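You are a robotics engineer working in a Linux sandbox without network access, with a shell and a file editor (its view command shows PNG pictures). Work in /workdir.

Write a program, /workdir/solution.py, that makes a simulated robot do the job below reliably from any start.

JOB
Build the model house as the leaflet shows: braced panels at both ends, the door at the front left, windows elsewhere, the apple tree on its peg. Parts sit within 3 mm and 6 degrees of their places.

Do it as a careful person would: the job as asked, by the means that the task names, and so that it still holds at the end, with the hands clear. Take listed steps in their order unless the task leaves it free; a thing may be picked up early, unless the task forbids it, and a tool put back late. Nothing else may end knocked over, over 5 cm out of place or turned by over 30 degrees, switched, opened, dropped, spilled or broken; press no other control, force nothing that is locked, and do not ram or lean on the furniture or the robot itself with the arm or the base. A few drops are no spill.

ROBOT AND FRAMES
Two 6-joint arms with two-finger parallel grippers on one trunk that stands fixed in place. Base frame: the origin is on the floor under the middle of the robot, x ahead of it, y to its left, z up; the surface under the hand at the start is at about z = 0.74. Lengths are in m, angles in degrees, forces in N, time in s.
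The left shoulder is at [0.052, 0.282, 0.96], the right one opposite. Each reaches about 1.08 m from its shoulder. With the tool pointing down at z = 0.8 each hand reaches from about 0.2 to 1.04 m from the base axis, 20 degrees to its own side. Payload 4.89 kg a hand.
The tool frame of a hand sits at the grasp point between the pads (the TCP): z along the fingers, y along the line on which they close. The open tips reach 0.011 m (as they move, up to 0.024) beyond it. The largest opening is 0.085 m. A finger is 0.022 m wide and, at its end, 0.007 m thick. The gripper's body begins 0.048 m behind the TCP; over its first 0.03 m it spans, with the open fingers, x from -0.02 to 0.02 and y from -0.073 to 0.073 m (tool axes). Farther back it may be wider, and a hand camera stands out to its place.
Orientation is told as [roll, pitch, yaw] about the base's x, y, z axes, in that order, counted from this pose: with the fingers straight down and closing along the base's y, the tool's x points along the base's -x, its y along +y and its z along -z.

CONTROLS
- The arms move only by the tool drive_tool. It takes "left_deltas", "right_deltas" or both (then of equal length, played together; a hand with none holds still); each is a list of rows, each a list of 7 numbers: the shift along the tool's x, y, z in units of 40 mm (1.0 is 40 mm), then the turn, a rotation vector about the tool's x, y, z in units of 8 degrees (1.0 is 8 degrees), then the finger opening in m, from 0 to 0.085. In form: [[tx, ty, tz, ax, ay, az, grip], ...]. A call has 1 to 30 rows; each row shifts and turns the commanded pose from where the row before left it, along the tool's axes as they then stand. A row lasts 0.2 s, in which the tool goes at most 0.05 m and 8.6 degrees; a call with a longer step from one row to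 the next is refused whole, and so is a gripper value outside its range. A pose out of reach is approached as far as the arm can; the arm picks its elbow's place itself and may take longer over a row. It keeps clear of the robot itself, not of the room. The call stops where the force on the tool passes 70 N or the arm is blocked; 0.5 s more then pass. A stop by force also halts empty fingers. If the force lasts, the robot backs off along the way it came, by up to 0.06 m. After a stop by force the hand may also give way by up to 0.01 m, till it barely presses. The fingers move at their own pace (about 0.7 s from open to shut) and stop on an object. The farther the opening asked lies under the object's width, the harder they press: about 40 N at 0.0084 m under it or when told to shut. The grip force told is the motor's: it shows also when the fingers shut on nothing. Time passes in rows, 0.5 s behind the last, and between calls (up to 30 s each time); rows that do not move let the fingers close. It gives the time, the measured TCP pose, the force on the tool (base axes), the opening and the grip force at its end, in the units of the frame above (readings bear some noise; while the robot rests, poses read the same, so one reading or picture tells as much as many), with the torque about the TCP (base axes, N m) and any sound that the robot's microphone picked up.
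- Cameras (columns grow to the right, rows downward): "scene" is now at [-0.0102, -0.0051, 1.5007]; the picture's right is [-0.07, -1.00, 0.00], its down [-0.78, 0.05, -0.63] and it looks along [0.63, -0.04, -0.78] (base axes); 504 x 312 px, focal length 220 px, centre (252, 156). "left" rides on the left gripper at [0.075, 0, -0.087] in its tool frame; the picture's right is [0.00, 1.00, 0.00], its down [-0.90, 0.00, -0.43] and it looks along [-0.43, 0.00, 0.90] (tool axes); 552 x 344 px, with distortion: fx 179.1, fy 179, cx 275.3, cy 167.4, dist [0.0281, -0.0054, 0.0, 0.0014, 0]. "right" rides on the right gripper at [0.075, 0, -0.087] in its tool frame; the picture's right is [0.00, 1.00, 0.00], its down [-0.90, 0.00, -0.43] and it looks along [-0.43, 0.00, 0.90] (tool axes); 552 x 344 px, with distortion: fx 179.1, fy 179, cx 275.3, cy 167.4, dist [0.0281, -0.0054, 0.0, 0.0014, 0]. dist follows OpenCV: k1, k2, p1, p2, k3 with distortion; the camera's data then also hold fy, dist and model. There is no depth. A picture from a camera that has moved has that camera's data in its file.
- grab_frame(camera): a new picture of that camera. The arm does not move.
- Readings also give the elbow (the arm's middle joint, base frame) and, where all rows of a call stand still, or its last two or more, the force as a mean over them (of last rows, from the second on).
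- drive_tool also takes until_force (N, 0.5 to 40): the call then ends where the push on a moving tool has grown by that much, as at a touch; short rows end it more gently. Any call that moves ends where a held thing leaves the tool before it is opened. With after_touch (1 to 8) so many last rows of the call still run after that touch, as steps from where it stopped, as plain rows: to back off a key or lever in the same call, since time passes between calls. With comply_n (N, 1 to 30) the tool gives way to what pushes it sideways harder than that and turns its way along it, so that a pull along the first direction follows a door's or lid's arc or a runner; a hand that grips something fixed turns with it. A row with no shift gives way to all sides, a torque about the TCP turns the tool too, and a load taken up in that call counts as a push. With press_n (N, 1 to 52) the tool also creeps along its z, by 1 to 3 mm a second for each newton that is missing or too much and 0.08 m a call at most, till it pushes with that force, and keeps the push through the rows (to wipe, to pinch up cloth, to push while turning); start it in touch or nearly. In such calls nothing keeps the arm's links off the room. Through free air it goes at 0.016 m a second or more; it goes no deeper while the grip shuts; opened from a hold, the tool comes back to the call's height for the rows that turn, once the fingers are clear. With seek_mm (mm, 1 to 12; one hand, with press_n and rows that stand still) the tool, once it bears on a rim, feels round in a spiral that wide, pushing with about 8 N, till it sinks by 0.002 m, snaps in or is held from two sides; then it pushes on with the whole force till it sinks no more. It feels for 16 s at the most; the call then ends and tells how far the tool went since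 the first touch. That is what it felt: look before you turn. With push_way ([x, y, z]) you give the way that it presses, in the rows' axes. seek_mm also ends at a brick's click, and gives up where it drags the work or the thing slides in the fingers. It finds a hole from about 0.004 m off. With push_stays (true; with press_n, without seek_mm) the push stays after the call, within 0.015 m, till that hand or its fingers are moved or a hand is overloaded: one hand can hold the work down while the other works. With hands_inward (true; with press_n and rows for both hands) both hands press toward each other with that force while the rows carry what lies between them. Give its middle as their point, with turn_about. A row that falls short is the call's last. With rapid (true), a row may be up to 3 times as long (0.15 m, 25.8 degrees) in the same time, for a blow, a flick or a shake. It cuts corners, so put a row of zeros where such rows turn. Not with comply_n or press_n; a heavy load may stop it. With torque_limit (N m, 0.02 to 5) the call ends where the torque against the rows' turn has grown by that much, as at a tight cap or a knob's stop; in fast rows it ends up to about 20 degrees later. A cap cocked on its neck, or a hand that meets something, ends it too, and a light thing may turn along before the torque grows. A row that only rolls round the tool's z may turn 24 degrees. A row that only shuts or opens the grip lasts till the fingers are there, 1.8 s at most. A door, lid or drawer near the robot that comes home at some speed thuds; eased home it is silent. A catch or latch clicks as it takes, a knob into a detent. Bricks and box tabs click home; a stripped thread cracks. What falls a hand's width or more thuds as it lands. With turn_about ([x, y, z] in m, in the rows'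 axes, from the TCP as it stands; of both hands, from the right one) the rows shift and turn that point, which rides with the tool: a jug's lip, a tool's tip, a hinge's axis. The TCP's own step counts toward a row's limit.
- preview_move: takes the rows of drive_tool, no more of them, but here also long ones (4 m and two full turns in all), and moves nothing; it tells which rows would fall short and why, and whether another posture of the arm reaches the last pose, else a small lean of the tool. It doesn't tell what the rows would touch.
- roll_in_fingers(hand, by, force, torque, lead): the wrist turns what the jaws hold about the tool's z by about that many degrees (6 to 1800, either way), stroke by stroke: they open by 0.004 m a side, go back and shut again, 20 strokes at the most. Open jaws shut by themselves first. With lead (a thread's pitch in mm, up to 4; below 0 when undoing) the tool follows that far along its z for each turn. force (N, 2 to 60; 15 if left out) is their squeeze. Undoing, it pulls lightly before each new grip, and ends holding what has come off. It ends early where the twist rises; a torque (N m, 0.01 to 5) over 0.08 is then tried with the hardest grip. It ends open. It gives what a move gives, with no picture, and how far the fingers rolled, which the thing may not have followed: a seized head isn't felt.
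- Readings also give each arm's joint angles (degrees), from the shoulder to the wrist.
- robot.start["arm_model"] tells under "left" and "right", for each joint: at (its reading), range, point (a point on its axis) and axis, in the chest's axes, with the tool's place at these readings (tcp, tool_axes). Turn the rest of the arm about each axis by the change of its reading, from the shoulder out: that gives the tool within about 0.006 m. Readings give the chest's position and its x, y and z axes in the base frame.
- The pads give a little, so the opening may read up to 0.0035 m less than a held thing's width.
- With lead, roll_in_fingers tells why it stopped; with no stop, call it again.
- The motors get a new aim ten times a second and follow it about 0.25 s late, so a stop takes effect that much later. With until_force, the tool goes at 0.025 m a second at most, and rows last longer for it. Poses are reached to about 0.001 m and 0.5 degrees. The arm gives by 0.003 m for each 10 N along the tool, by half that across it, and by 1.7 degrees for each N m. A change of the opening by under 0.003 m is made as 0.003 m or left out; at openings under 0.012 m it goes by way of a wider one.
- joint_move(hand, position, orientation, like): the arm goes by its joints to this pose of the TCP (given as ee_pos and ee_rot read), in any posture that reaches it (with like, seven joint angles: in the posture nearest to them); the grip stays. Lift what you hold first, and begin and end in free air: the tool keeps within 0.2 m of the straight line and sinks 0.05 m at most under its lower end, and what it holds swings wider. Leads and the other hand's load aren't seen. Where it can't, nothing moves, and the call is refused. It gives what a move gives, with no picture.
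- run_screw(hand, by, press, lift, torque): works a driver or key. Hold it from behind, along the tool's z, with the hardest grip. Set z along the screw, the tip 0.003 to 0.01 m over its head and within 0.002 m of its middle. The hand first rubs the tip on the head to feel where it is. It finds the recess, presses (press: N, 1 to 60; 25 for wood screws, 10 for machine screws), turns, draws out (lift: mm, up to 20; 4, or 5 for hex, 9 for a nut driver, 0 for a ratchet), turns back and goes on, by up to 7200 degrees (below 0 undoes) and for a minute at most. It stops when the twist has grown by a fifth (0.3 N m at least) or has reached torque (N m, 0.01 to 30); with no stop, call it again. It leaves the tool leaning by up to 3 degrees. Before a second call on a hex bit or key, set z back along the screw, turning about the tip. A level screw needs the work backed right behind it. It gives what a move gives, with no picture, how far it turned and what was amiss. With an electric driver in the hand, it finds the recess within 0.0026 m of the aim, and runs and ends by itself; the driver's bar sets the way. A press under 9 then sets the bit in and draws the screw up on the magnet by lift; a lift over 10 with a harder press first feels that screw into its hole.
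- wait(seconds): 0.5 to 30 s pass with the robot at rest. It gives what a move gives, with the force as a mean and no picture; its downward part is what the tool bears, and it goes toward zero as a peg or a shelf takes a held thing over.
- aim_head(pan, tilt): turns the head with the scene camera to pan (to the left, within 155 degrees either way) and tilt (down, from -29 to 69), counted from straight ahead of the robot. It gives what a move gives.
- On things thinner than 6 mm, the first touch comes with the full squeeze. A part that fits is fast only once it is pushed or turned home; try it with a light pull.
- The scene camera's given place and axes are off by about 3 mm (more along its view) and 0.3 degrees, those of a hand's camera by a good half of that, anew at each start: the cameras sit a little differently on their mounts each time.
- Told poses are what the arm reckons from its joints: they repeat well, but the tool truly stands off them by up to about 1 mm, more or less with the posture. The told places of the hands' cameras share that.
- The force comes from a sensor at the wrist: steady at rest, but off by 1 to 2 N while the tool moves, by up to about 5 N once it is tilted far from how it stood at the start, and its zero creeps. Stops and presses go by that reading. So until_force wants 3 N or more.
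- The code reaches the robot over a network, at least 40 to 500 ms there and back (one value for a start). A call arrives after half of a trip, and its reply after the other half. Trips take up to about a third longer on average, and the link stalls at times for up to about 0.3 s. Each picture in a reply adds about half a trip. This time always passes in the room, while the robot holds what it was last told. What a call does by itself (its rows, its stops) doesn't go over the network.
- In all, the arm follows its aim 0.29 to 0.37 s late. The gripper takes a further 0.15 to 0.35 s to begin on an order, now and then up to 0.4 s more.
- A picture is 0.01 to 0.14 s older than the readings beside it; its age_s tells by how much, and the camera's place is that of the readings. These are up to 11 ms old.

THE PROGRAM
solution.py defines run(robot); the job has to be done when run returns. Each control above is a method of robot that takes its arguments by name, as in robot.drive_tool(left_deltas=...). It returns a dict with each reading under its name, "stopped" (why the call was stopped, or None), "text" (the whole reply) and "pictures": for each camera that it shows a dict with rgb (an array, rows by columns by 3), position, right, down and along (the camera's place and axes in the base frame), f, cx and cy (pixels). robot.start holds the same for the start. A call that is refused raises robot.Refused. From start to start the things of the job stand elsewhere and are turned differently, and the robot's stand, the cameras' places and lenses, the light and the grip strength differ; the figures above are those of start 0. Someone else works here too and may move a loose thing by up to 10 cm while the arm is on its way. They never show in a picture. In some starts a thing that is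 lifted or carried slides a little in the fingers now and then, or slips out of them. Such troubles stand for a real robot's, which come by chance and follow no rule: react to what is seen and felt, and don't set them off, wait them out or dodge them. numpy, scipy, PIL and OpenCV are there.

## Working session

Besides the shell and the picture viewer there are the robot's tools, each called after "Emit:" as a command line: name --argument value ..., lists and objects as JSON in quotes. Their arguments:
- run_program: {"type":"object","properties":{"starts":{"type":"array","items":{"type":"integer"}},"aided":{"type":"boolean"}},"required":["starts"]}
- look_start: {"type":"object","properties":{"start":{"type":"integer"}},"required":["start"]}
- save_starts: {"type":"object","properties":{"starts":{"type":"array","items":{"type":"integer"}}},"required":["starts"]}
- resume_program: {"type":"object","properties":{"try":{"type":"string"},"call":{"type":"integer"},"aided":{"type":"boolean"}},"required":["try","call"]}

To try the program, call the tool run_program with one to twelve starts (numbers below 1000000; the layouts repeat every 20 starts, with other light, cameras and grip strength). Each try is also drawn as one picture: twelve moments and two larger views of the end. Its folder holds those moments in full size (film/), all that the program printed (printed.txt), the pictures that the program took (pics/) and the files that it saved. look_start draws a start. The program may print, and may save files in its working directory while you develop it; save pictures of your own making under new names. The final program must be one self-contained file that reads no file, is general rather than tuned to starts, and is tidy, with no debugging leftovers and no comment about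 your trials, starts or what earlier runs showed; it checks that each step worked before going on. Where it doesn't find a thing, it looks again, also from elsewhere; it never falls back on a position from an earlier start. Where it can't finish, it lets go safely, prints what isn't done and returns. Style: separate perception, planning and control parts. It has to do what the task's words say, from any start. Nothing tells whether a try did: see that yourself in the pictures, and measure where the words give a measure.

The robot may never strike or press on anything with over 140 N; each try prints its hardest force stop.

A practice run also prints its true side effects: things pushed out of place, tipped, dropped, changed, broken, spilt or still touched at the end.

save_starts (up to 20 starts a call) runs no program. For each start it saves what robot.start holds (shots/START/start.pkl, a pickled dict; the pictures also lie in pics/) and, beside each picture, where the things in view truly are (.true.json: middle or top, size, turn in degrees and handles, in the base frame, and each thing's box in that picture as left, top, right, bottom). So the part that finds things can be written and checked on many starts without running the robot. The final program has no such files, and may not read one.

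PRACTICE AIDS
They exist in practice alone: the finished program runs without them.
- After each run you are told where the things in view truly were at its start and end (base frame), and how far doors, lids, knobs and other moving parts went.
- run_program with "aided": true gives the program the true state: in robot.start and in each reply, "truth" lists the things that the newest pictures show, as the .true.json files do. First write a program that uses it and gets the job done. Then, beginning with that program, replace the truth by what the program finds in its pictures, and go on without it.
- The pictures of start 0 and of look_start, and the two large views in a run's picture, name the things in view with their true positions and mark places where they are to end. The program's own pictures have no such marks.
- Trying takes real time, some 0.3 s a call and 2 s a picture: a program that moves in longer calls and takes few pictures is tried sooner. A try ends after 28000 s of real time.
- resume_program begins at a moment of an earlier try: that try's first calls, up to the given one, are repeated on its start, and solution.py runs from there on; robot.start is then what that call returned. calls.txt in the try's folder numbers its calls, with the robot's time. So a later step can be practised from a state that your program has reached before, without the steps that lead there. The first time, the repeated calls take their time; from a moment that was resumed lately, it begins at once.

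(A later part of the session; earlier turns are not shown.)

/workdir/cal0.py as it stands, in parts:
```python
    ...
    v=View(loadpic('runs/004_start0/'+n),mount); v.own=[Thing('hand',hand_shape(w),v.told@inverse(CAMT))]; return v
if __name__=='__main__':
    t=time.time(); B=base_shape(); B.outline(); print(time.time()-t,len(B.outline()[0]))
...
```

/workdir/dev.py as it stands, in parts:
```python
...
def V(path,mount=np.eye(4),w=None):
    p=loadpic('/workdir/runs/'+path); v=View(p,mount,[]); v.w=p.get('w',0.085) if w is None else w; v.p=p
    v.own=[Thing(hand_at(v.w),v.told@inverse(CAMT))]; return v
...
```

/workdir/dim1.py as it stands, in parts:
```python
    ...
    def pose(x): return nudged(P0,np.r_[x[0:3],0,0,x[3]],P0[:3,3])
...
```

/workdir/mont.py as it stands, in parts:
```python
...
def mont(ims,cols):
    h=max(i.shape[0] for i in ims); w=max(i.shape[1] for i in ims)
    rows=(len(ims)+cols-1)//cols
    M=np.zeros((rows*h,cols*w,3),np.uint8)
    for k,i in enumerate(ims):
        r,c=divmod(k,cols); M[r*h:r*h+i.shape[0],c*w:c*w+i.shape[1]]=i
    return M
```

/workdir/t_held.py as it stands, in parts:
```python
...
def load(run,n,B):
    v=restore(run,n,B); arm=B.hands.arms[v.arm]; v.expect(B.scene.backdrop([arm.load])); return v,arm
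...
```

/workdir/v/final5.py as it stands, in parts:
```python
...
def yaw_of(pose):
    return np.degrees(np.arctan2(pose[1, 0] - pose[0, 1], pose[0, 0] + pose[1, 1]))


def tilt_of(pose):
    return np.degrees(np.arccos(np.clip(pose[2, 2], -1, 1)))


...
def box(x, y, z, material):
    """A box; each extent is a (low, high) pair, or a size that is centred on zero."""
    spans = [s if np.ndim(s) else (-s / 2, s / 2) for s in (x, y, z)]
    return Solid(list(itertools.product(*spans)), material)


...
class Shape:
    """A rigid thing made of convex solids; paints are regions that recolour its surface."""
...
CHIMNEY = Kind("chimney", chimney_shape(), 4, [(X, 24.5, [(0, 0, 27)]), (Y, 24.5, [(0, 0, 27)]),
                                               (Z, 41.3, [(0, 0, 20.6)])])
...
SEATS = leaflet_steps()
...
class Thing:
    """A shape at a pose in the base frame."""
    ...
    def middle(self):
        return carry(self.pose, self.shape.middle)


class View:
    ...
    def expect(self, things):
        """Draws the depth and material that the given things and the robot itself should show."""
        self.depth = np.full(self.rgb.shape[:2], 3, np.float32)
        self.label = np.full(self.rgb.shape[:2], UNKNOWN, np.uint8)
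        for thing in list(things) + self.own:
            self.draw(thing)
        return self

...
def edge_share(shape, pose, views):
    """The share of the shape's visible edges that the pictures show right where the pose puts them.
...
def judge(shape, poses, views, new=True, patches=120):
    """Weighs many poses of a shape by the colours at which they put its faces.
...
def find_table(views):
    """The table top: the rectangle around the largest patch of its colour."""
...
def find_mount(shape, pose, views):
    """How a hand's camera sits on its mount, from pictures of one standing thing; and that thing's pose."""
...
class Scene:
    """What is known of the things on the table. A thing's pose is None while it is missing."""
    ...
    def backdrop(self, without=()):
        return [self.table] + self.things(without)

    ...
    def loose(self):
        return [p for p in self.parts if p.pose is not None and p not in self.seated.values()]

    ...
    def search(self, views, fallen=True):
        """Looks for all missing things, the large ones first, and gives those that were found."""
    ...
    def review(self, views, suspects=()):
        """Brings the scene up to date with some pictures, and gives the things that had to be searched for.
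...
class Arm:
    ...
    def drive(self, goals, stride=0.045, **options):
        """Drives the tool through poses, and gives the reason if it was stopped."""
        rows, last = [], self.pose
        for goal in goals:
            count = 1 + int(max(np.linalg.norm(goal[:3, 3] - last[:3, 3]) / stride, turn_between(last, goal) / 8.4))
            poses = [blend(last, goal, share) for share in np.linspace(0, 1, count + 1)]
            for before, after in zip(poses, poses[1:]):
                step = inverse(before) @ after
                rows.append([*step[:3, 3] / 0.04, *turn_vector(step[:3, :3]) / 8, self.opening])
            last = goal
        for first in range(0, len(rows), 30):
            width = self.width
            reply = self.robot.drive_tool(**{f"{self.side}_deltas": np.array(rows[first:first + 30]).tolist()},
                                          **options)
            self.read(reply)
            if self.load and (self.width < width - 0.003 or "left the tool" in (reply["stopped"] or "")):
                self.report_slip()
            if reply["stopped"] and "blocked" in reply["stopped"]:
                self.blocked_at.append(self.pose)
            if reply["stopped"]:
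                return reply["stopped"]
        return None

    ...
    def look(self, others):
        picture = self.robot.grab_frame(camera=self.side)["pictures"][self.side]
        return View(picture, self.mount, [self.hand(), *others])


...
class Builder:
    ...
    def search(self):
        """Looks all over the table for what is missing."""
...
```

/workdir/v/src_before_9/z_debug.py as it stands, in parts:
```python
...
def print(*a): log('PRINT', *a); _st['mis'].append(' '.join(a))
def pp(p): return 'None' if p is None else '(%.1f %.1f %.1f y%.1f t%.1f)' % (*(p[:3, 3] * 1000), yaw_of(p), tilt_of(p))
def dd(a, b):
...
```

```bash
cd /workdir && cat mont.py; cat ed.py; ls runs/038_start5013/pics | grep png | tr '\n' ' ' | sed 's/.png//g; s/_left/L/g; s/_right/R/g'; echo; sed -n 425,497p runs/038_start5013/calls.txt | tr '\n' ';' | sed 's/drive_tool/d/g; s/grab_frame/G/g'
```

```text
import cv2,numpy as np,sys
def mont(ims,cols):
    h=max(i.shape[0] for i in ims); w=max(i.shape[1] for i in ims)
    rows=(len(ims)+cols-1)//cols
    M=np.zeros((rows*h,cols*w,3),np.uint8)
    for k,i in enumerate(ims):
        r,c=divmod(k,cols); M[r*h:r*h+i.shape[0],c*w:c*w+i.shape[1]]=i
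    return M
def sub(f,*pairs):
    p='/workdir/src/'+f+'.py'; s=open(p).read()
    for a,b in zip(pairs[::2],pairs[1::2]):
        assert s.count(a)>=1,(f,a[:70]); s=s.replace(a,b)
    open(p,'w').write(s)
def between(f,start,end,new):
    p='/workdir/src/'+f+'.py'; s=open(p).read(); i=s.index(start); j=s.index(end,i+len(start)) if end else len(s)
    open(p,'w').write(s[:i]+new+s[j:])
000L 000R 000_scene 004R 007R 009R 012R 016L 019L 021L 024L 028L 031L 033L 036L 040L 043L 046L 054R 057R 059R 062R 066R 068R 071R 075R 077R 080R 082R 087R 089R 093R 100R 105R 110R 112R 115R 122R 128R 132R 134R 138R 144R 150R 154R 157R 160R 167R 172R 176R 180R 183R 187R 191R 194R 201R 205R 209R 214R 219R 222R 225R 232R 236R 241R 245R 248R 251R 258R 263R 266R 269R 273R 279R 284R 288R 291R 294R 300R 306R 309R 312R 315R 322R 327R 330R 333R 336R 343R 348R 351R 354R 357R 364R 369R 373L 377L 380L 386L 391L 397R 400R 403R 409R 414R 417R 421R 424R 430R 435R 439L 443L 446L 452L 457L 463R 465R 467R 469R 473L 476L 480L 486L 491L 494L 497L 500L 504L 506L 508L 510L 513L 515L 517L 519L 522L 528R 530R 532R 534R 538R 540R 542R 544R 546R 548R 551R 553R 557L 559L 561L 563L 568R 570R 572R 574R 578L 580L 582L 584L 588R 590R 592R 594R 597L 599L 601L 603L 609R 611R 613R 615R 617R 619R 
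425 906.5 s G;426 911.8 s d;427 916.5 s d;428 916.6 s G;429 920.6 s d;430 924.1 s d;431 924.3 s G;432 925.7 s d;433 927.9 s d;434 929.4 s d;435 933.0 s d;436 934.7 s d;437 934.8 s G;438 937.3 s d;439 939.4 s d;440 940.8 s d;441 941.9 s d;442 942.0 s G;443 943.8 s d;444 950.9 s d;445 951.1 s G;446 957.4 s d;447 960.0 s d;448 960.2 s G;449 964.0 s d;450 966.9 s d;451 967.0 s G;452 968.6 s d;453 975.3 s d;454 975.5 s G;455 979.9 s d;456 980.0 s G;457 985.0 s d;458 985.2 s G;459 989.8 s d;460 990.0 s G;461 1002.2 s d;462 1005.6 s d;463 1005.8 s G;464 1010.2 s d;465 1010.4 s G;466 1015.2 s d;467 1015.4 s G;468 1020.0 s d;469 1020.2 s G;470 1031.0 s d;471 1031.1 s G;472 1037.5 s d;473 1038.5 s d;474 1045.5 s d;475 1047.9 s d;476 1048.9 s d;477 1049.1 s G;478 1053.7 s d;479 1053.9 s G;480 1058.9 s d;481 1059.1 s G;482 1063.7 s d;483 1063.8 s G;484 1100.8 s d;485 1104.0 s d;486 1104.2 s G;487 1108.9 s d;488 1109.0 s G;489 1113.9 s d;490 1114.1 s G;491 1118.7 s d;492 1118.9 s G;493 1155.0 s d;494 1155.2 s G;495 1158.6 s d;496 1158.8 s G;497 1162.7 s d;
```

```bash
cd /workdir && cat > v/m13.py <<'E'
import cv2,glob,sys
from mont import mont
run=sys.argv[1]; out=sys.argv[2]; cols=int(sys.argv[3]); ims=[]
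for n in sys.argv[4:]:
    f=glob.glob(f'/workdir/runs/{run}/pics/{int(n):03d}_*.png')[0]; im=cv2.imread(f); cv2.putText(im,n,(5,20),0,.7,(0,0,255),2); ims.append(im)
cv2.imwrite(out,mont(ims,cols))
E
PYTHONPATH=$PYTHONPATH:. python v/m13.py 038_start5013 v/a.png 3 473 476 480 486 491 494 497 500 504 506 508 510
```

```text
(no output)
```

View /workdir/v/a.png

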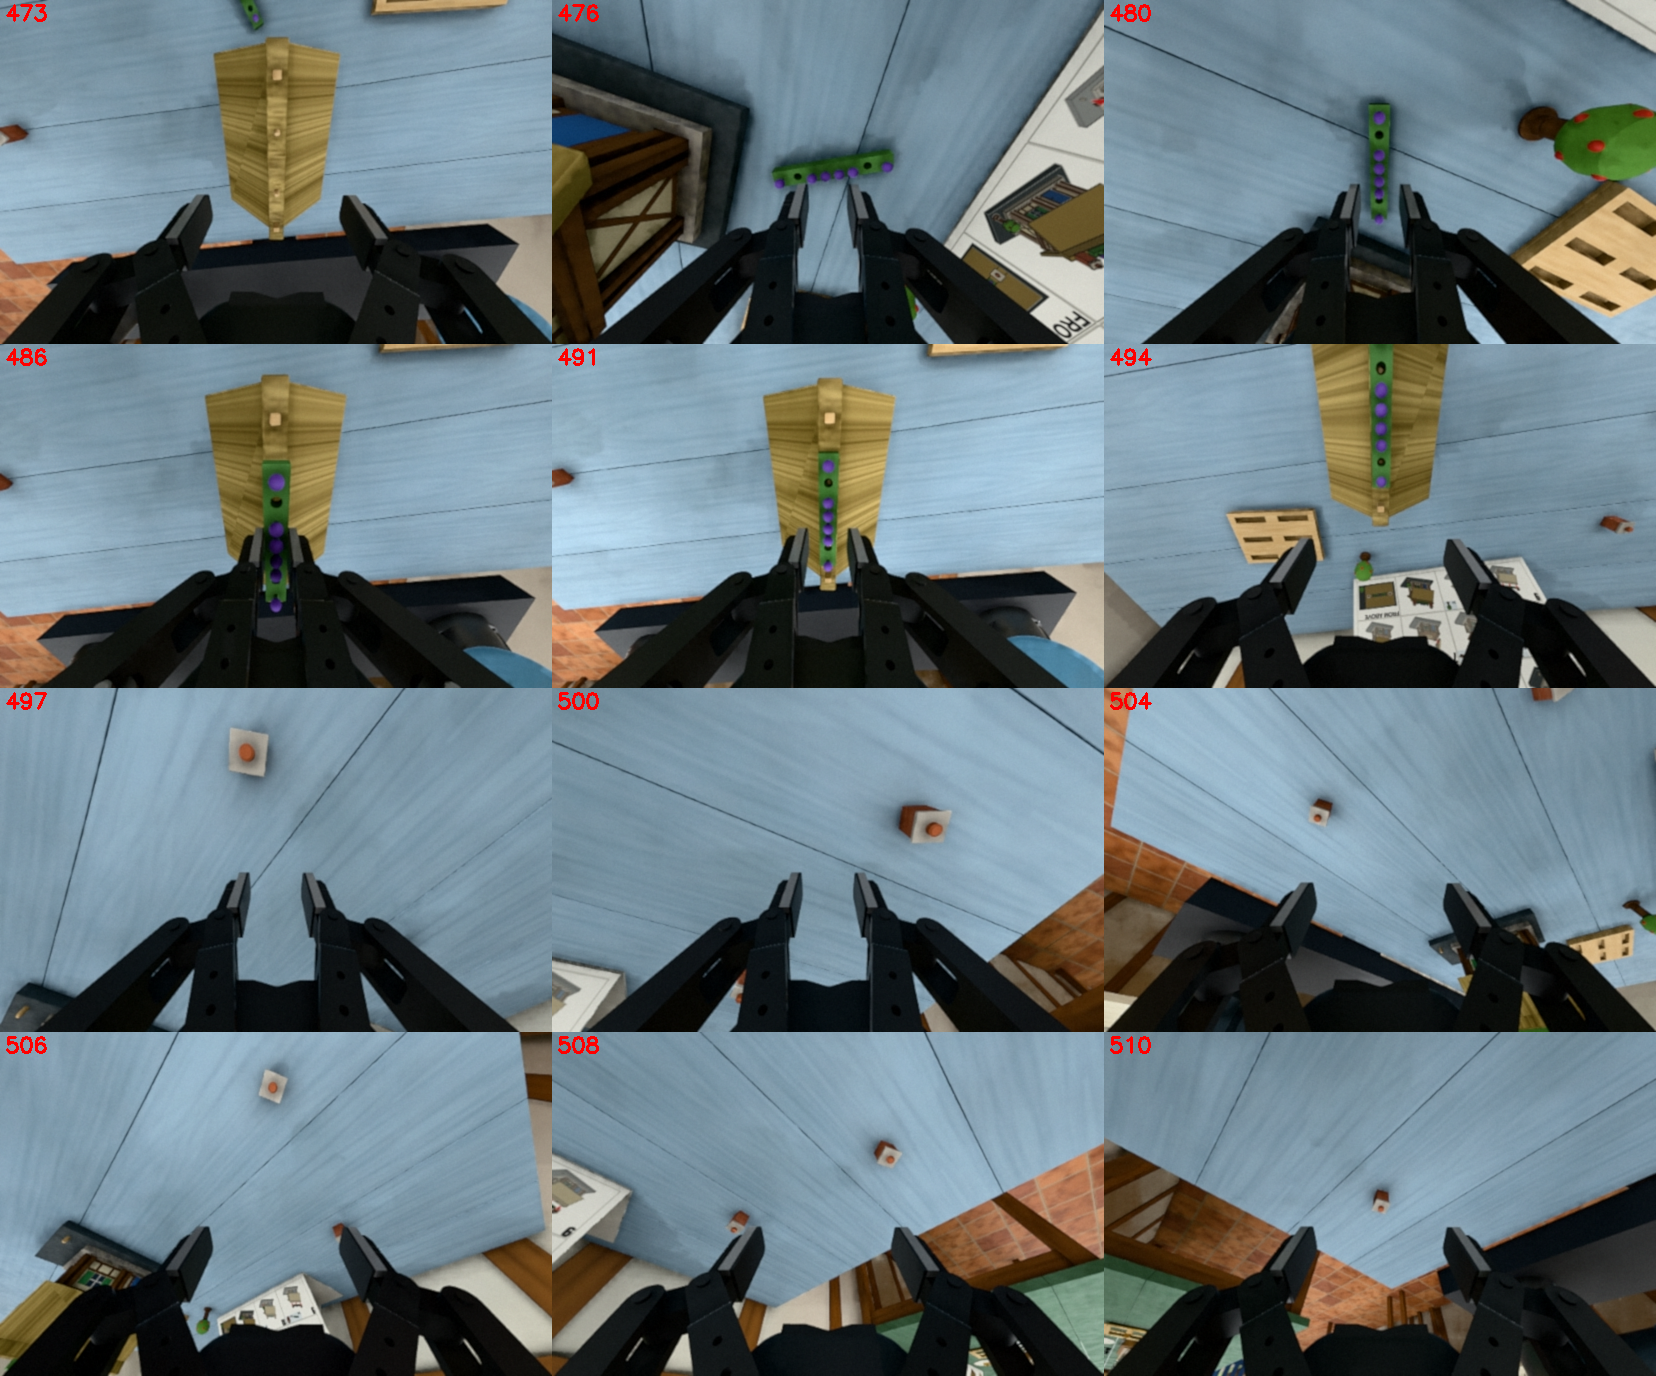

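```bash
cd /workdir && PYTHONPATH=$PYTHONPATH:. python v/m13.py 038_start5013 v/a.png 3 513 515 517 519 522 528 530 532 534 538 540 542
```

```text
(no output)
```

View /workdir/v/a.png

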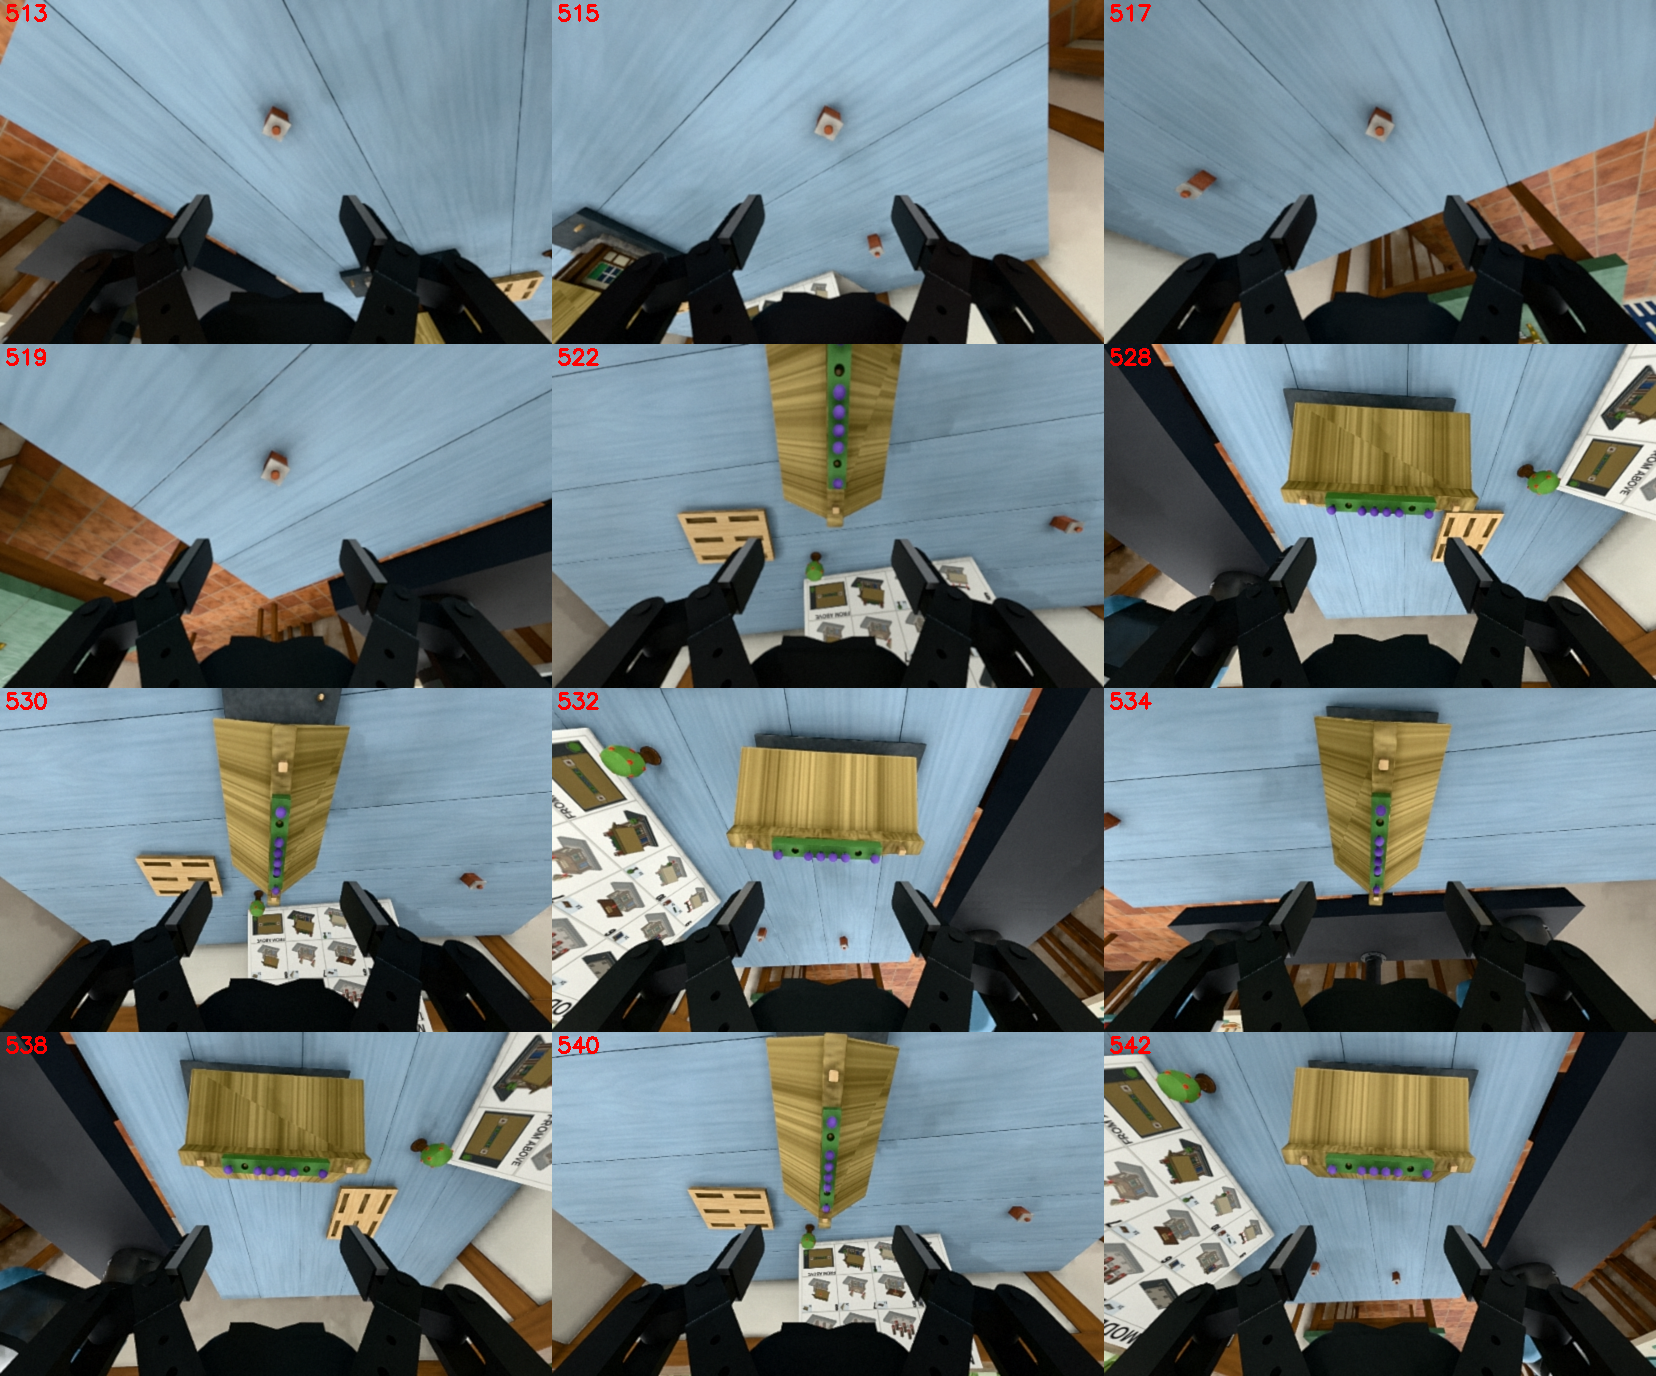

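```bash
cd /workdir && cat > v/r13.py <<'E'
from dev import *
import os
RUN='038_start5013'
def pic(n,mounts,w=0.085):
    f=glob.glob(f'/workdir/runs/{RUN}/pics/{n:03d}_*.png')[0]; side='left' if 'left' in f else 'right'
    return V(f[len('/workdir/runs/'):-4],mounts[side],w)
def pp(p): return 'None' if p is None else '(%.1f %.1f %.1f y%.1f t%.1f)' % (*(p[:3, 3] * 1000), yaw_of(p), tilt_of(p))
def setup():
    sc=Scene(); M={'left':np.eye(4),'right':np.eye(4)}
    if os.path.exists('v/r13.pkl'):
        M,poses,tab=pickle.load(open('v/r13.pkl','rb'))
    else:
        views=[pic(n,M) for n in (4,7,9,12,16,19,21,24)]
        sc.table=find_table(views); sc.search(views,fallen=False)
        for side,ns in (('left',(28,31,33,36,40,43,46)),('right',(54,57,59,62,66,68,71))):
            views=[pic(n,M) for n in ns]
            for v in views: v.expect(sc.backdrop([sc.base]))
            M[side],sc.base.pose=find_mount(sc.base.shape,sc.base.pose,views)
        poses=[t.pose for t in [sc.leaflet,sc.base,sc.rack]+sc.parts]; tab=(sc.table.pose,sc.table.shape.high)
        pickle.dump((M,poses,tab),open('v/r13.pkl','wb'))
    for t,q in zip([sc.leaflet,sc.base,sc.rack]+sc.parts,poses): t.pose=q
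    sc.table=Thing(Shape([box(*(2000*tab[1][:2]),(-30,0),TABLE)]),tab[0])
    sc.racked={}
    for seat,p in zip(SEATS[:17],sc.parts): p.pose=sc.base.pose@seat.pose; sc.seated[seat]=p
    return sc,M
def trace():
    o=Scene.follow
    def follow(self,th,views,*a,**k):
        b=th.pose; r=o(self,th,views,*a,**k); print('  follow',th.kind.name,r,pp(b),'->',pp(th.pose),np.array(judge(th.shape,th.pose,views,new=False,patches=1500)),'e%.2f'%edge_share(th.shape,th.pose,views)); return r
    Scene.follow=follow
    f=Scene.forget
    def forget(self,th): print('  forget',th.kind.name); f(self,th)
    Scene.forget=forget
    l=Scene.locate
    def locate(self,th,views,fallen): r=l(self,th,views,fallen); print('  locate',th.kind.name,r,pp(th.pose)); return r
    Scene.locate=locate
if __name__=='__main__':
    sc,M=setup(); trace(); print('base',pp(sc.base.pose))
    ch=min((p for p in sc.loose() if p.kind is CHIMNEY),key=lambda p:np.linalg.norm(p.middle()-sc.base.middle())); roof=sc.parts[15]
    print('494'); v=[pic(494,M)]; sc.follow(sc.base,v); sc.follow(roof,v)
    print('504-510'); sc.review([pic(n,M) for n in (504,506,508,510)],[ch])
    print('513-519'); sc.forget(ch); sc.review([pic(n,M) for n in (513,515,517,519)])
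    print('522'); v=[pic(522,M)]; sc.follow(sc.base,v); sc.follow(roof,v)
    print('528-534'); found=sc.review([pic(n,M) for n in (528,530,532,534)],[roof]); print([t.kind.name for t in found],len(sc.seated))
E
time PYTHONPATH=$PYTHONPATH:. python v/r13.py
```

```text
base (473.3 -65.7 740.0 y172.8 t0.0)
494
  follow base True (473.3 -65.7 740.0 y172.8 t0.0) -> (473.3 -65.7 740.0 y172.8 t0.0) [0. 0.] e0.50
  follow roof True (473.3 -65.7 843.0 y172.8 t0.0) -> (474.3 -66.3 843.0 y172.4 t0.0) [0.64 0.71] e0.97
504-510
  follow base True (473.3 -65.7 740.0 y172.8 t0.0) -> (471.5 -70.7 740.0 y172.4 t0.0) [0.56 0.61] e0.89
  follow rack True (671.9 -324.6 740.0 y-95.5 t0.0) -> (671.6 -331.2 740.0 y-99.2 t0.0) [0.51 0.61] e0.61
  follow chimney False (518.1 423.8 740.0 y114.5 t0.0) -> (518.1 423.8 740.0 y114.5 t0.0) [-3.25  3.25] e0.05
  forget chimney
  locate chimney True (455.1 481.2 740.0 y115.7 t0.0)
513-519
  forget chimney
  locate chimney True (455.0 481.0 739.1 y-154.1 t0.2)
  follow base True (471.5 -70.7 740.0 y172.4 t0.0) -> (471.2 -71.6 740.0 y172.3 t0.0) [0.26 0.3 ] e0.89
  follow rack True (671.6 -331.2 740.0 y-99.2 t0.0) -> (674.7 -337.5 740.0 y-99.6 t0.0) [0.27 0.34] e0.71
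522
  follow base True (471.2 -71.6 740.0 y172.3 t0.0) -> (471.2 -71.6 740.0 y172.3 t0.0) [0. 0.] e0.50
  follow roof False (472.2 -72.2 843.0 y171.9 t0.0) -> (473.8 -66.2 843.0 y172.5 t0.0) [0.59 0.69] e0.97
528-534
  follow base True (471.2 -71.6 740.0 y172.3 t0.0) -> (472.7 -70.4 740.0 y173.0 t0.0) [0.55 0.7 ] e0.55
  follow rack True (674.7 -337.5 740.0 y-99.6 t0.0) -> (674.3 -336.2 740.0 y-95.3 t0.0) [1.45 1.85] e0.70
  follow roof False (475.2 -64.9 843.0 y173.2 t0.0) -> (474.2 -65.5 843.0 y172.6 t0.0) [2.76 3.16] e0.92
  forget roof
  follow gable False (397.2 -61.1 844.0 y173.0 t0.0) -> (397.2 -61.1 844.0 y173.0 t0.0) [-2.57  2.72] e0.17
  forget gable
  follow gable False (548.1 -79.7 844.0 y173.0 t0.0) -> (548.1 -79.7 844.0 y173.0 t0.0) [-2.62  2.72] e0.20
  forget gable
  follow loft floor False (472.7 -70.4 836.0 y173.0 t0.0) -> (472.7 -70.4 836.0 y173.0 t0.0) [-4.89  5.18] e0.16
  forget loft floor
  follow door panel False (515.0 -37.3 770.0 y173.0 t0.0) -> (515.0 -37.3 770.0 y173.0 t0.0) [-1.87  1.96] e0.03
  forget door panel
  follow window panel False (439.6 -28.0 770.0 y173.0 t0.0) -> (439.6 -28.0 770.0 y173.0 t0.0) [-1.88  1.96] e0.04
  forget window panel
  follow window panel False (430.3 -103.4 770.0 y173.0 t0.0) -> (430.3 -103.4 770.0 y173.0 t0.0) [-1.83  2.01] e0.04
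  forget window panel
  follow window panel False (505.7 -112.8 770.0 y173.0 t0.0) -> (505.7 -112.8 770.0 y173.0 t0.0) [-1.79  2.02] e0.03
  forget window panel
  follow braced panel False (397.2 -61.1 770.0 y-97.0 t0.0) -> (397.2 -61.1 770.0 y-97.0 t0.0) [-1.61  1.76] e0.16
  forget braced panel
  follow braced panel False (548.1 -79.7 770.0 y-97.0 t0.0) -> (548.1 -79.7 770.0 y-97.0 t0.0) [-1.63  1.74] e0.13
  forget braced panel
  follow post False (401.9 -23.4 758.0 y173.0 t0.0) -> (401.9 -23.4 758.0 y173.0 t0.0) [-2.26  2.34] e0.09
  forget post
  follow post False (477.3 -32.7 758.0 y173.0 t0.0) -> (477.3 -32.7 758.0 y173.0 t0.0) [-2.04  2.1 ] e0.13
  forget post
  follow post False (552.7 -42.0 758.0 y173.0 t0.0) -> (552.7 -42.0 758.0 y173.0 t0.0) [-2.18  2.34] e0.11
  forget post
  follow post False (392.6 -98.8 758.0 y173.0 t0.0) -> (392.6 -98.8 758.0 y173.0 t0.0) [-2.19  2.37] e0.09
  forget post
  follow post False (468.0 -108.1 758.0 y173.0 t0.0) -> (468.0 -108.1 758.0 y173.0 t0.0) [-1.85  2.15] e0.10
  forget post
  follow post False (543.4 -117.4 758.0 y173.0 t0.0) -> (543.4 -117.4 758.0 y173.0 t0.0) [-2.26  2.4 ] e0.10
  forget post
  locate roof True (474.2 -65.5 842.6 y172.6 t0.1)
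  locate loft floor False None
  locate gable False None
  locate gable False None
  locate post False None
  locate post False None
  locate post False None
  locate post False None
  locate post False None
  locate post False None
  locate braced panel False None
  locate braced panel False None
  locate window panel False None
  locate window panel False None
  locate window panel False None
  locate door panel False None
['roof'] 1
real	1m50.116s
user	2m3.813s
sys	0m0.476s
```

```bash
cd /workdir && cat src/c2_search.py; sed -n 60,188p src/b_kit.py
```

```text
def judge(shape, poses, views, new=True, patches=120):
    """Weighs many poses of a shape by the colours at which they put its faces.

    Gives the evidence and the amount in sight, both in units of one full, clear sight of the
    shape. With new, colours that the known things explain anyway count for nothing.
    """
    points, normals, areas, materials = (column[:patches] for column in shape.skin)
    areas = np.float32(4 * areas / areas.sum())
    points, normals = np.float32(points), np.float32(normals)
    evidence = sight = 0
    for view in views:
        placed = np.float32(inverse(view.pose) @ poses)
        spots = carry(placed, points)
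        facing = -np.sum(normals @ np.swapaxes(placed[..., :3, :3], -1, -2) * unit(spots), -1)
        pixels = view.pixels(spots)
        rows, columns = view.cells(pixels)
        shown = view.inside(pixels) & (spots[..., 2] > 0.02) & (spots[..., 2] < view.depth[rows, columns] + 0.006)
        weights = areas * np.maximum(facing, 0) * shown
        bar = view.bar()[rows, columns] if new else view.best[rows, columns] - DOUBT
        gains = np.clip((view.lenient[rows, columns, materials] - bar) / DOUBT, -1, 1)
        evidence = evidence + (weights * gains).sum(-1)
        sight = sight + (weights * (view.label[rows, columns] < PAPER) if new else weights).sum(-1)
    return evidence, sight


def guesses(shape, rests, views, count, rng):
    """Random poses that put a face of the shape on an unexplained pixel of that face's colour."""
    points, normals, areas, materials = shape.skin
    marks = []
    for view in views:
        for material in np.unique(materials):
            gain = cv2.blur(np.clip(view.likeness[..., material] - view.bar(), -DOUBT, DOUBT), (3, 3))
            rows, columns = np.nonzero((gain > 0.5 * DOUBT) & (view.depth < 1.2))
            rays = view.rays()[rows, columns] * view.depth[rows, columns, None]
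            marks.append(np.column_stack([carry(view.pose, rays), np.tile(view.pose[:3, 3], (len(rows), 1)),
                                          np.full(len(rows), material)]))
    marks = np.vstack(marks)
    poses = [np.zeros((0, 4, 4))]
    for material in np.unique(marks[:, 6]):
        own, fitting = np.flatnonzero(materials == material), marks[marks[:, 6] == material]
        number = int(3 * count * areas[own].sum() / areas.sum())
        patch, mark = rng.choice(own, number), rng.choice(fitting, number)
        lying = frames(turns(np.outer(rng.uniform(-180, 180, number), UP)), 0) @ rng.choice(rests, number)
        spot = np.einsum("nij,nj->ni", lying[:, :3, :3], points[patch]) + lying[:, :3, 3]
        to_eye = unit(mark[:, 3:6] - mark[:, :3])
        lying[:, :3, 3] += mark[:, :3] + to_eye * spot[:, 2:] / np.maximum(to_eye[:, 2:], 0.2) - spot
        poses.append(lying[np.einsum("nij,nj,ni->n", lying[:, :3, :3], normals[patch], to_eye) > 0.2])
    return np.concatenate(poses)


def distinct(shape, poses, merits, count):
    """The best poses, leaving out those that lie close to a better one."""
    middles, chosen = carry(poses, shape.middle), []
    free = np.ones(len(poses), bool)
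    while free.any() and len(chosen) < count:
        best = np.flatnonzero(free)[merits[free].argmax()]
        chosen.append(best)
        cosine = (np.sum(poses[:, :3, :3] * poses[best, :3, :3], axis=(1, 2)) - 1) / 2
        free &= (np.linalg.norm(middles - middles[best], axis=1) > 0.3 * shape.radius) | (cosine < 0.85)
    return poses[chosen]


def turned_about(shape, poses, rotations):
    """Poses of a shape, each turned about its middle."""
    rotations = rotations @ poses[:, :3, :3]
    return frames(rotations, carry(poses, shape.middle) - rotations @ shape.middle)


def climb(shape, poses, merit, spread, rng, rounds=10, tries=20):
    """Improves each pose by ever smaller random steps; spread scales their shifts and turns."""
    index = np.arange(len(poses))
    for scale in np.geomspace(1, 0.12, rounds):
        steps = rng.normal(size=(len(poses), tries, 6)) * spread * scale
        steps[:, 0] = 0
        steps, start = steps.reshape(-1, 6), np.repeat(poses, tries, axis=0)
        variants = turned_about(shape, start, turns(steps[:, 3:]))
        variants[:, :3, 3] += steps[:, :3]
        merits = merit(variants).reshape(len(poses), tries)
        poses = variants.reshape(len(poses), tries, 4, 4)[index, merits.argmax(1)]
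    return poses, merits.max(1)


def find_table(views):
    """The table top: the rectangle around the largest patch of its colour."""
    grid = np.dstack(np.meshgrid(np.arange(0.1, 1.4, 0.01), np.arange(-1.1, 1.1, 0.01), TABLE_Z))
    votes = 0
    for view in views:
        spots = carry(inverse(view.expect([]).pose), grid)
        pixels = view.pixels(spots)
        cells = view.cells(pixels)
        shown = view.inside(pixels) & (spots[..., 2] > 0.1) & (view.depth[cells] > spots[..., 2])
        votes = votes + shown * np.where(view.likeness[..., TABLE][cells] > view.best[cells] - 1, 1.0, -0.7)
    patch = cv2.morphologyEx(np.uint8(votes > 0), cv2.MORPH_OPEN, np.ones((5, 5), np.uint8))
    count, labels, stats, _ = cv2.connectedComponentsWithStats(patch)
    if count < 2:
        return None
    largest = labels == 1 + stats[1:, cv2.CC_STAT_AREA].argmax()
    (x, y), (length, width), yaw = cv2.minAreaRect(np.float32(grid[largest][:, :2] / MM))
    return Thing(Shape([box(length + 10, width + 10, (-30, 0), TABLE)]), upright(x * MM, y * MM, TABLE_Z, yaw))


def within(table, points):
    """How far points lie inside the table's edge."""
    return np.min(table.shape.high[:2] - np.abs(carry(inverse(table.pose), points)[..., :2]), axis=-1)


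def find_standing(kind, shape, views, table, rng):
    """The likeliest pose for a thing that stands upright on the table."""
    def merit(poses, patches=120):
        return np.where(within(table, poses[:, :3, 3]) > 0, judge(shape, poses, views, patches=patches)[0], -np.inf)

    poses = guesses(shape, np.eye(4)[None], views, 1500, rng)
    if not len(poses):
        return None
    poses[:, 2, 3] = TABLE_Z
    step = 0.004 + 0.1 * shape.radius
    poses, merits = climb(shape, distinct(shape, poses, merit(poses), 14), merit, [step, step, 0, 0, 0, 18], rng)
    best = poses[merits.argmax()]
    turned = [nudged(best, np.array([0, 0, 0, 0, 0, angle]), carry(best, shape.middle))
              for angle in {1: (0, 0, 180, 180), 4: (0, -30, 30)}.get(kind.folds, (0,))]
    poses = climb(shape, np.array(turned), lambda p: merit(p, 700), [step / 2, step / 2, 0, 0, 0, 6], rng)[0]
    reaches = (12, 9, 6, 4, 3, 2) if kind is LEAFLET else (3, 2, 1.5)
    poses = [refine(shape, pose, views, [step / 2, step / 2, 0, 0, 0, 10 * (kind is not TREE)], reaches=reaches)
             for pose in poses]
    return max(poses, key=lambda pose: quality(shape, pose, views))


def quality(shape, pose, views):
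    """One figure for how well colours and edges together bear out a pose."""
    evidence, sight = judge(shape, pose, views, patches=1500)
    return evidence + 0.7 * sight * (edge_share(shape, pose, views) - 0.5)


def find_fallen(shape, views, table, relief, rng):
    """The likeliest pose for a part that may lie or lean anywhere, any way up."""
    hull = np.vstack([shape.corners[::1 + len(shape.corners) // 60], shape.skin[0][:60]])
    step = 0.003 + 0.08 * shape.radius

    def merit(poses):
        evidence, sight = judge(shape, poses, views)
        points = carry(poses, hull)
        unrest = np.clip(np.abs(relief.clearance(points)) / MM - 2, 0, 15)
        sunk = np.maximum(TABLE_Z - 0.003 - points[..., 2].min(-1), 0) / MM
        return np.where(within(table, poses[:, :3, 3]) > -0.03, evidence - 0.02 * (unrest + sunk) * sight, -np.inf)

    def lowered(poses):
        poses[:, 2, 3] -= relief.clearance(carry(poses, hull))
        return poses

    def promising(poses, count):
        return distinct(shape, poses, merit(poses), count)

    flat = guesses(shape, shape.rests, views, 2500, rng)
    if not len(flat):
        return None
    slanted = lowered(turned_about(shape, flat, turns(rng.normal(0, 25, (len(flat), 3)))))
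    poses = np.concatenate([climb(shape, promising(flat, 16), merit, [step, step, 0, 0, 0, 18], rng)[0],
                            promising(slanted, 16)])
    poses, merits = climb(shape, poses, merit, [step, step, step, 12, 12, 12], rng, rounds=14)

    quarter_turns = Rotation.create_group("O").as_matrix()
    for _ in range(2):
        best = distinct(shape, poses, merits, 4)
        tumbled = turned_about(shape, np.repeat(best, 1000, 0), Rotation.random(1000 * len(best), rng).as_matrix())
        tumbled[:, :3, 3] += rng.normal(0, step, (len(tumbled), 3))
        alike = [turned_about(shape, pose[None], pose[:3, :3] @ quarter_turns @ pose[:3, :3].T) for pose in best[:2]]
        poses = np.concatenate([best, promising(tumbled, 16), promising(lowered(tumbled), 8), *alike])
        poses, merits = climb(shape, poses, merit, [step, step, step, 10, 10, 10], rng, rounds=12)
    poses = [refine(shape, pose, views, [0.003] * 3 + [6] * 3, reaches=(4, 3, 2, 1.5))
             for pose in distinct(shape, poses, merits, 8)]
    return max(poses, key=lambda pose: quality(shape, pose, views))


def resting(shape, pose):
    """The pose set exactly on the table, if it is close to one of the shape's rests; else None."""
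    rest = max(shape.rests, key=lambda r: r[2, :3] @ pose[2, :3])
    rotation = swing(pose[:3, :3] @ rest[2, :3], UP) @ pose[:3, :3]
    middle = carry(pose, shape.middle)
    level = frame(rotation, [*(middle - rotation @ shape.middle)[:2], TABLE_Z + rest[2, 3]])
    rise = carry(pose, shape.corners)[:, 2] - carry(level, shape.corners)[:, 2]
    return level if np.abs(rise).max() < 0.003 else None


def find_held(shape, pose, view, axes, pads, doubt, rounded):
    """The pose of a part in the fingers, which may have slid and swung between the pads, and rolled if it is round.

    If it has done none of that, doubt scales how far it may still lie from the given pose.
    """
    sway, rolls = (2.0, (-12, -6, 0, 6, 12)) if rounded else (0.25, (0,))
    steady = doubt * np.array([0.4 * MM, 0.25 * MM, 0.4 * MM, sway, sway, 0.2])
    down = unit(-UP + axes[:, 1] * axes[2, 1])
    starts = [nudged(pose, np.concatenate([way * MM * down, axes @ (roll, angle, 0)]), pads)
              for way in range(-4, 22, 2) for angle in (-7, -3.5, 0, 3.5, 7) for roll in rolls]
    poses = [refine(shape, pose, [view], steady, axes, pads)]
    poses += [refine(shape, start, [view], [0.5 * MM, 0.25 * MM, MM, 0.8 * sway, 1, 0.2], axes, pads)
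              for start in starts]
    evidence, sight = judge(shape, np.array(poses), [view], patches=1500)
    merits = 0.5 * evidence / (sight[0] + 0.01)
    merits += [edge_share(shape, p, [view]) - 0.015 * turn_between(p, pose) for p in poses]
    merits[0] += 0.12
    return poses[merits.argmax()]


def find_mount(shape, pose, views):
    """How a hand's camera sits on its mount, from pictures of one standing thing; and that thing's pose."""
    def both(values):
        return (nudged(np.eye(4), values[:6], np.zeros(3)),
                nudged(pose, np.array([values[6], values[7], 0, 0, 0, values[8]]), pose[:3, 3]))

    def place(values):
        mount, placed = both(values)
        return [inverse(view.told @ mount) @ placed for view in views]

    spread = [0.002, 0.002, 0.004] + [0.2] * 3 + [0.004, 0.004, 2]
    return both(match_edges(shape, views, place, spread, (6, 5, 4, 3, 2, 1.5)))

def loft_shape():
    rims = []
    for side in (-76, 76):
        rims += [box(around(side + x, 4.6), 110, (7.5, 12.6), TIMBER) for x in (-10, 10)]
        rims += [box(around(side, 15.4), around(y, 5), (7.5, 12.6), TIMBER) for y in (-52.5, 52.5)]
    return Shape([box(180, 110, (0, 7.5), TIMBER), box(59.4, 15.8, (7.5, 24.8), WOOD)] + rims)


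def gable_shape():
    studs = [box(16, around(y, 3.6), (0.2, 57 - abs(y)), TIMBER) for y in (-32, -16, 0, 16, 32)]
    outline = [(-49, 0), (49, 0), (49, 11.6), (0, 60.6), (-49, 11.6)]
    return Shape([prism((-6.3, 6.3), outline, PLASTER)], studs + [box(16, 92, (10, 13.6), TIMBER)])


def roof_shape():
    slopes = [prism((-102.5, 102.5), [(s * 74.2, 0), (s * 61.4, 0), (0, 61.6), (0, 74.3)], THATCH) for s in (-1, 1)]
    gussets = [prism(around(x, 6), [(-33, 30), (33, 30), (0, 63)], TIMBER) for x in (-89, 89)]
    pegs = [box(around(x, 6.6), 6.6, (84.5, 94), WOOD) for x in (-78, 78)]
    pegs += [lathe([(2.9, 84.5), (2.9, 91.5)], WOOD, (x, 0)) for x in (-32.2, 32.2)]
    return Shape(slopes + gussets + [box(205, 17.8, (65, 84.5), THATCH)] + pegs)


def ridge_shape():
    flowers = [ball((x, 0, 20.6), 4.4, PURPLE) for x in (-47, -18, -6, 6, 18, 47)]
    return Shape([box(109.6, 16.2, (0, 12), GREEN)] + flowers, spacing=0.003)


def chimney_shape():
    pot = lathe([(5, 34.3), (5, 41.3)], BRICK)
    return Shape([box(22, 22, (0, 31), BRICK), box(24.5, 24.5, (31, 34.3), STONE), pot], spacing=0.003)


def tree_shape():
    stem = [lathe([(14.2, 0), (14.2, 3)], TIMBER, sides=18), lathe([(7.9, 3), (7.9, 35)], TIMBER)]
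    return Shape(stem + [ball((0, 0, 51.7), 21.1, GREEN, rings=11, sides=20)])


class Kind:
    """A sort of thing. It looks the same in so many turns about its upright axis (folds).

    Each jaw is a way to pinch it: the closing direction, the width, and points to aim at.
    """

    def __init__(self, name, shape, folds, jaws=()):
        self.name, self.shape, self.folds = name, shape, folds
        self.jaws = [(unit(np.array(way, float)), width * MM, np.array(aims, float) * MM)
                     for way, width, aims in jaws]


X, Y, Z = np.eye(3)
POST_AIMS = [(0, 0, z) for z in (52, 64, 38, 22)]
PANEL_JAWS = [(Y, 12, [(0, 0, 47), (0, 0, 18), (-14, 0, 32), (14, 0, 32)]),
              (X, 61, [(0, 0, z) for z in (48, 32, 16)]),
              (Z, 65.6, [(x, 0, 32.7) for x in (-12, 0, 12)])]

BASE = Kind("base", base_shape(), 1)
RACK = Kind("rack", rack_shape(), 2)
LEAFLET = Kind("leaflet", leaflet_shape(), 1)
POST = Kind("post", post_shape(), 4, [(X, 22, POST_AIMS), (Y, 22, POST_AIMS)])
BRACED = Kind("braced panel", braced_shape(), 2, PANEL_JAWS)
WINDOW = Kind("window panel", window_shape(), 2, PANEL_JAWS)
DOOR = Kind("door panel", door_shape(), 2, PANEL_JAWS)
LOFT = Kind("loft floor", loft_shape(), 2, [
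    (Y, 16, [(0, 0, 20)]), (X, 59.6, [(0, 0, 20)]),
    (Z, 7.7, [(x, y, 3.8) for x in (-45, 0, 45) for y in (-42, 42)])])
GABLE = Kind("gable", gable_shape(), 2, [
    (X, 14, [(0, 0, 36), (0, -18, 24), (0, 18, 24), (0, 0, 14)]), (Z, 60.6, [(0, 0, 30.3)]),
    (Y + Z, 77.5, [(0, -21.6, 27.4)]), (Z - Y, 77.5, [(0, 21.6, 27.4)])])
ROOF = Kind("roof", roof_shape(), 2, [(Y, 18, [(x, 0, 78) for x in (0, -15, 15)])] + [
    (s * Y + Z, 9, [(0, s * 54, 13.9), (-88, s * 50, 17.9), (88, s * 50, 17.9)]) for s in (-1, 1)])
RIDGE = Kind("ridge strip", ridge_shape(), 2, [
    (Y, 16, [(x, 0, 8.6) for x in (0, -32, 32, -44, 44)]), (Z, 25, [(x, 0, 12.5) for x in (0, -12, 12)])])
CHIMNEY = Kind("chimney", chimney_shape(), 4, [(X, 24.5, [(0, 0, 27)]), (Y, 24.5, [(0, 0, 27)]),
                                               (Z, 41.3, [(0, 0, 20.6)])])
TREE = Kind("apple tree", tree_shape(), 12, [(turn(Z, a) @ X, 41.4, [(0, 0, 51.7)]) for a in range(0, 180, 30)])
PANELS = (BRACED, WINDOW, DOOR)


class Seat:
    """A part's place in the base's frame, the seats that hold it, and how deep it slides into them."""

    def __init__(self, kind, x, y, z, entry, on=(), yaw=0):
        self.kind, self.entry, self.on = kind, entry * MM, list(on)
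        self.pose = upright(x * MM, y * MM, z * MM, yaw)


def leaflet_steps():
    """All seats in the leaflet's order. The front is the side of the tree's peg, toward -y."""
    left, middle, right = COLUMNS
    front, back = ROWS
    posts = {(x, y): Seat(POST, x, y, 18, 12) for y in (back, front) for x in COLUMNS}
    walls = [Seat(BRACED, x, 0, 30, 66, [posts[x, front], posts[x, back]], yaw=90) for x in (left, right)]
    for kind, x, y in ((WINDOW, left, back), (WINDOW, right, back), (WINDOW, right, front), (DOOR, left, front)):
        walls.append(Seat(kind, x / 2, y, 30, 66, [posts[x, y], posts[middle, y]]))
    loft = Seat(LOFT, 0, 0, 96, 7, posts.values())
    gables = [Seat(GABLE, x, 0, 104, 5, [loft]) for x in (left, right)]
    roof = Seat(ROOF, 0, 0, 103, 32, gables)
    top = [Seat(RIDGE, 0, 0, 187.5, 7, [roof])] + [Seat(CHIMNEY, x, 0, 187.5, 9.5, [roof]) for x in (-78, 78)]
    return [*posts.values(), *walls, loft, *gables, roof, *top, Seat(TREE, *TREE_PEG, 18, 12)]


SEATS = leaflet_steps()
SLOTS = [upright(x * MM, y * MM, RACK_FLOOR * MM) for x in RACK_COLUMNS for y in RACK_ROWS]


def finger_tip(opening):
    """How far the pads reach beyond the tool's point, in millimetres."""
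    return min(24.0, 11.0 + np.sqrt(57.15 ** 2 - (opening / MM / 2 - 5.2) ** 2) - 43.3)


@functools.cache
def hand_shape(opening):
    """The gripper up to the wrist, in the tool's frame."""
    half, tip = opening / MM / 2, finger_tip(opening)
    knuckle = 62 + 11 * opening / 0.085
    solids = [box(40, 75, (-80, -48), BLACK), lathe([(40, -78), (40, -200)], BLACK)]
    for s in (-1, 1):
        pad = [(half, tip), (half + 7, tip), (half + 8, tip - 38), (half, tip - 38)]
        link = [(half + 7, tip - 18), (half + 29, tip - 46), (half + 7, tip - 48)]
        inner = [(half + 2, tip - 38), (half + 16, tip - 46), (22, -85), (8, -78)]
        outer = [(half + 29, tip - 40), (half + 18, tip - 46), (knuckle, -78), (30, -100)]
        solids += [prism((-w, w), [(s * y, z) for y, z in outline], BLACK)
                   for w, outline in ((11, pad), (9, link), (20, inner), (12, outer))]
    return Shape(solids, spacing=0.006)


CAMERA_AT = np.array([0.075, 0.0, -0.087])
CAMERA_HOUSING = Shape([box((35, 97), 36, (-122, -74), BLACK)], spacing=0.006)
```

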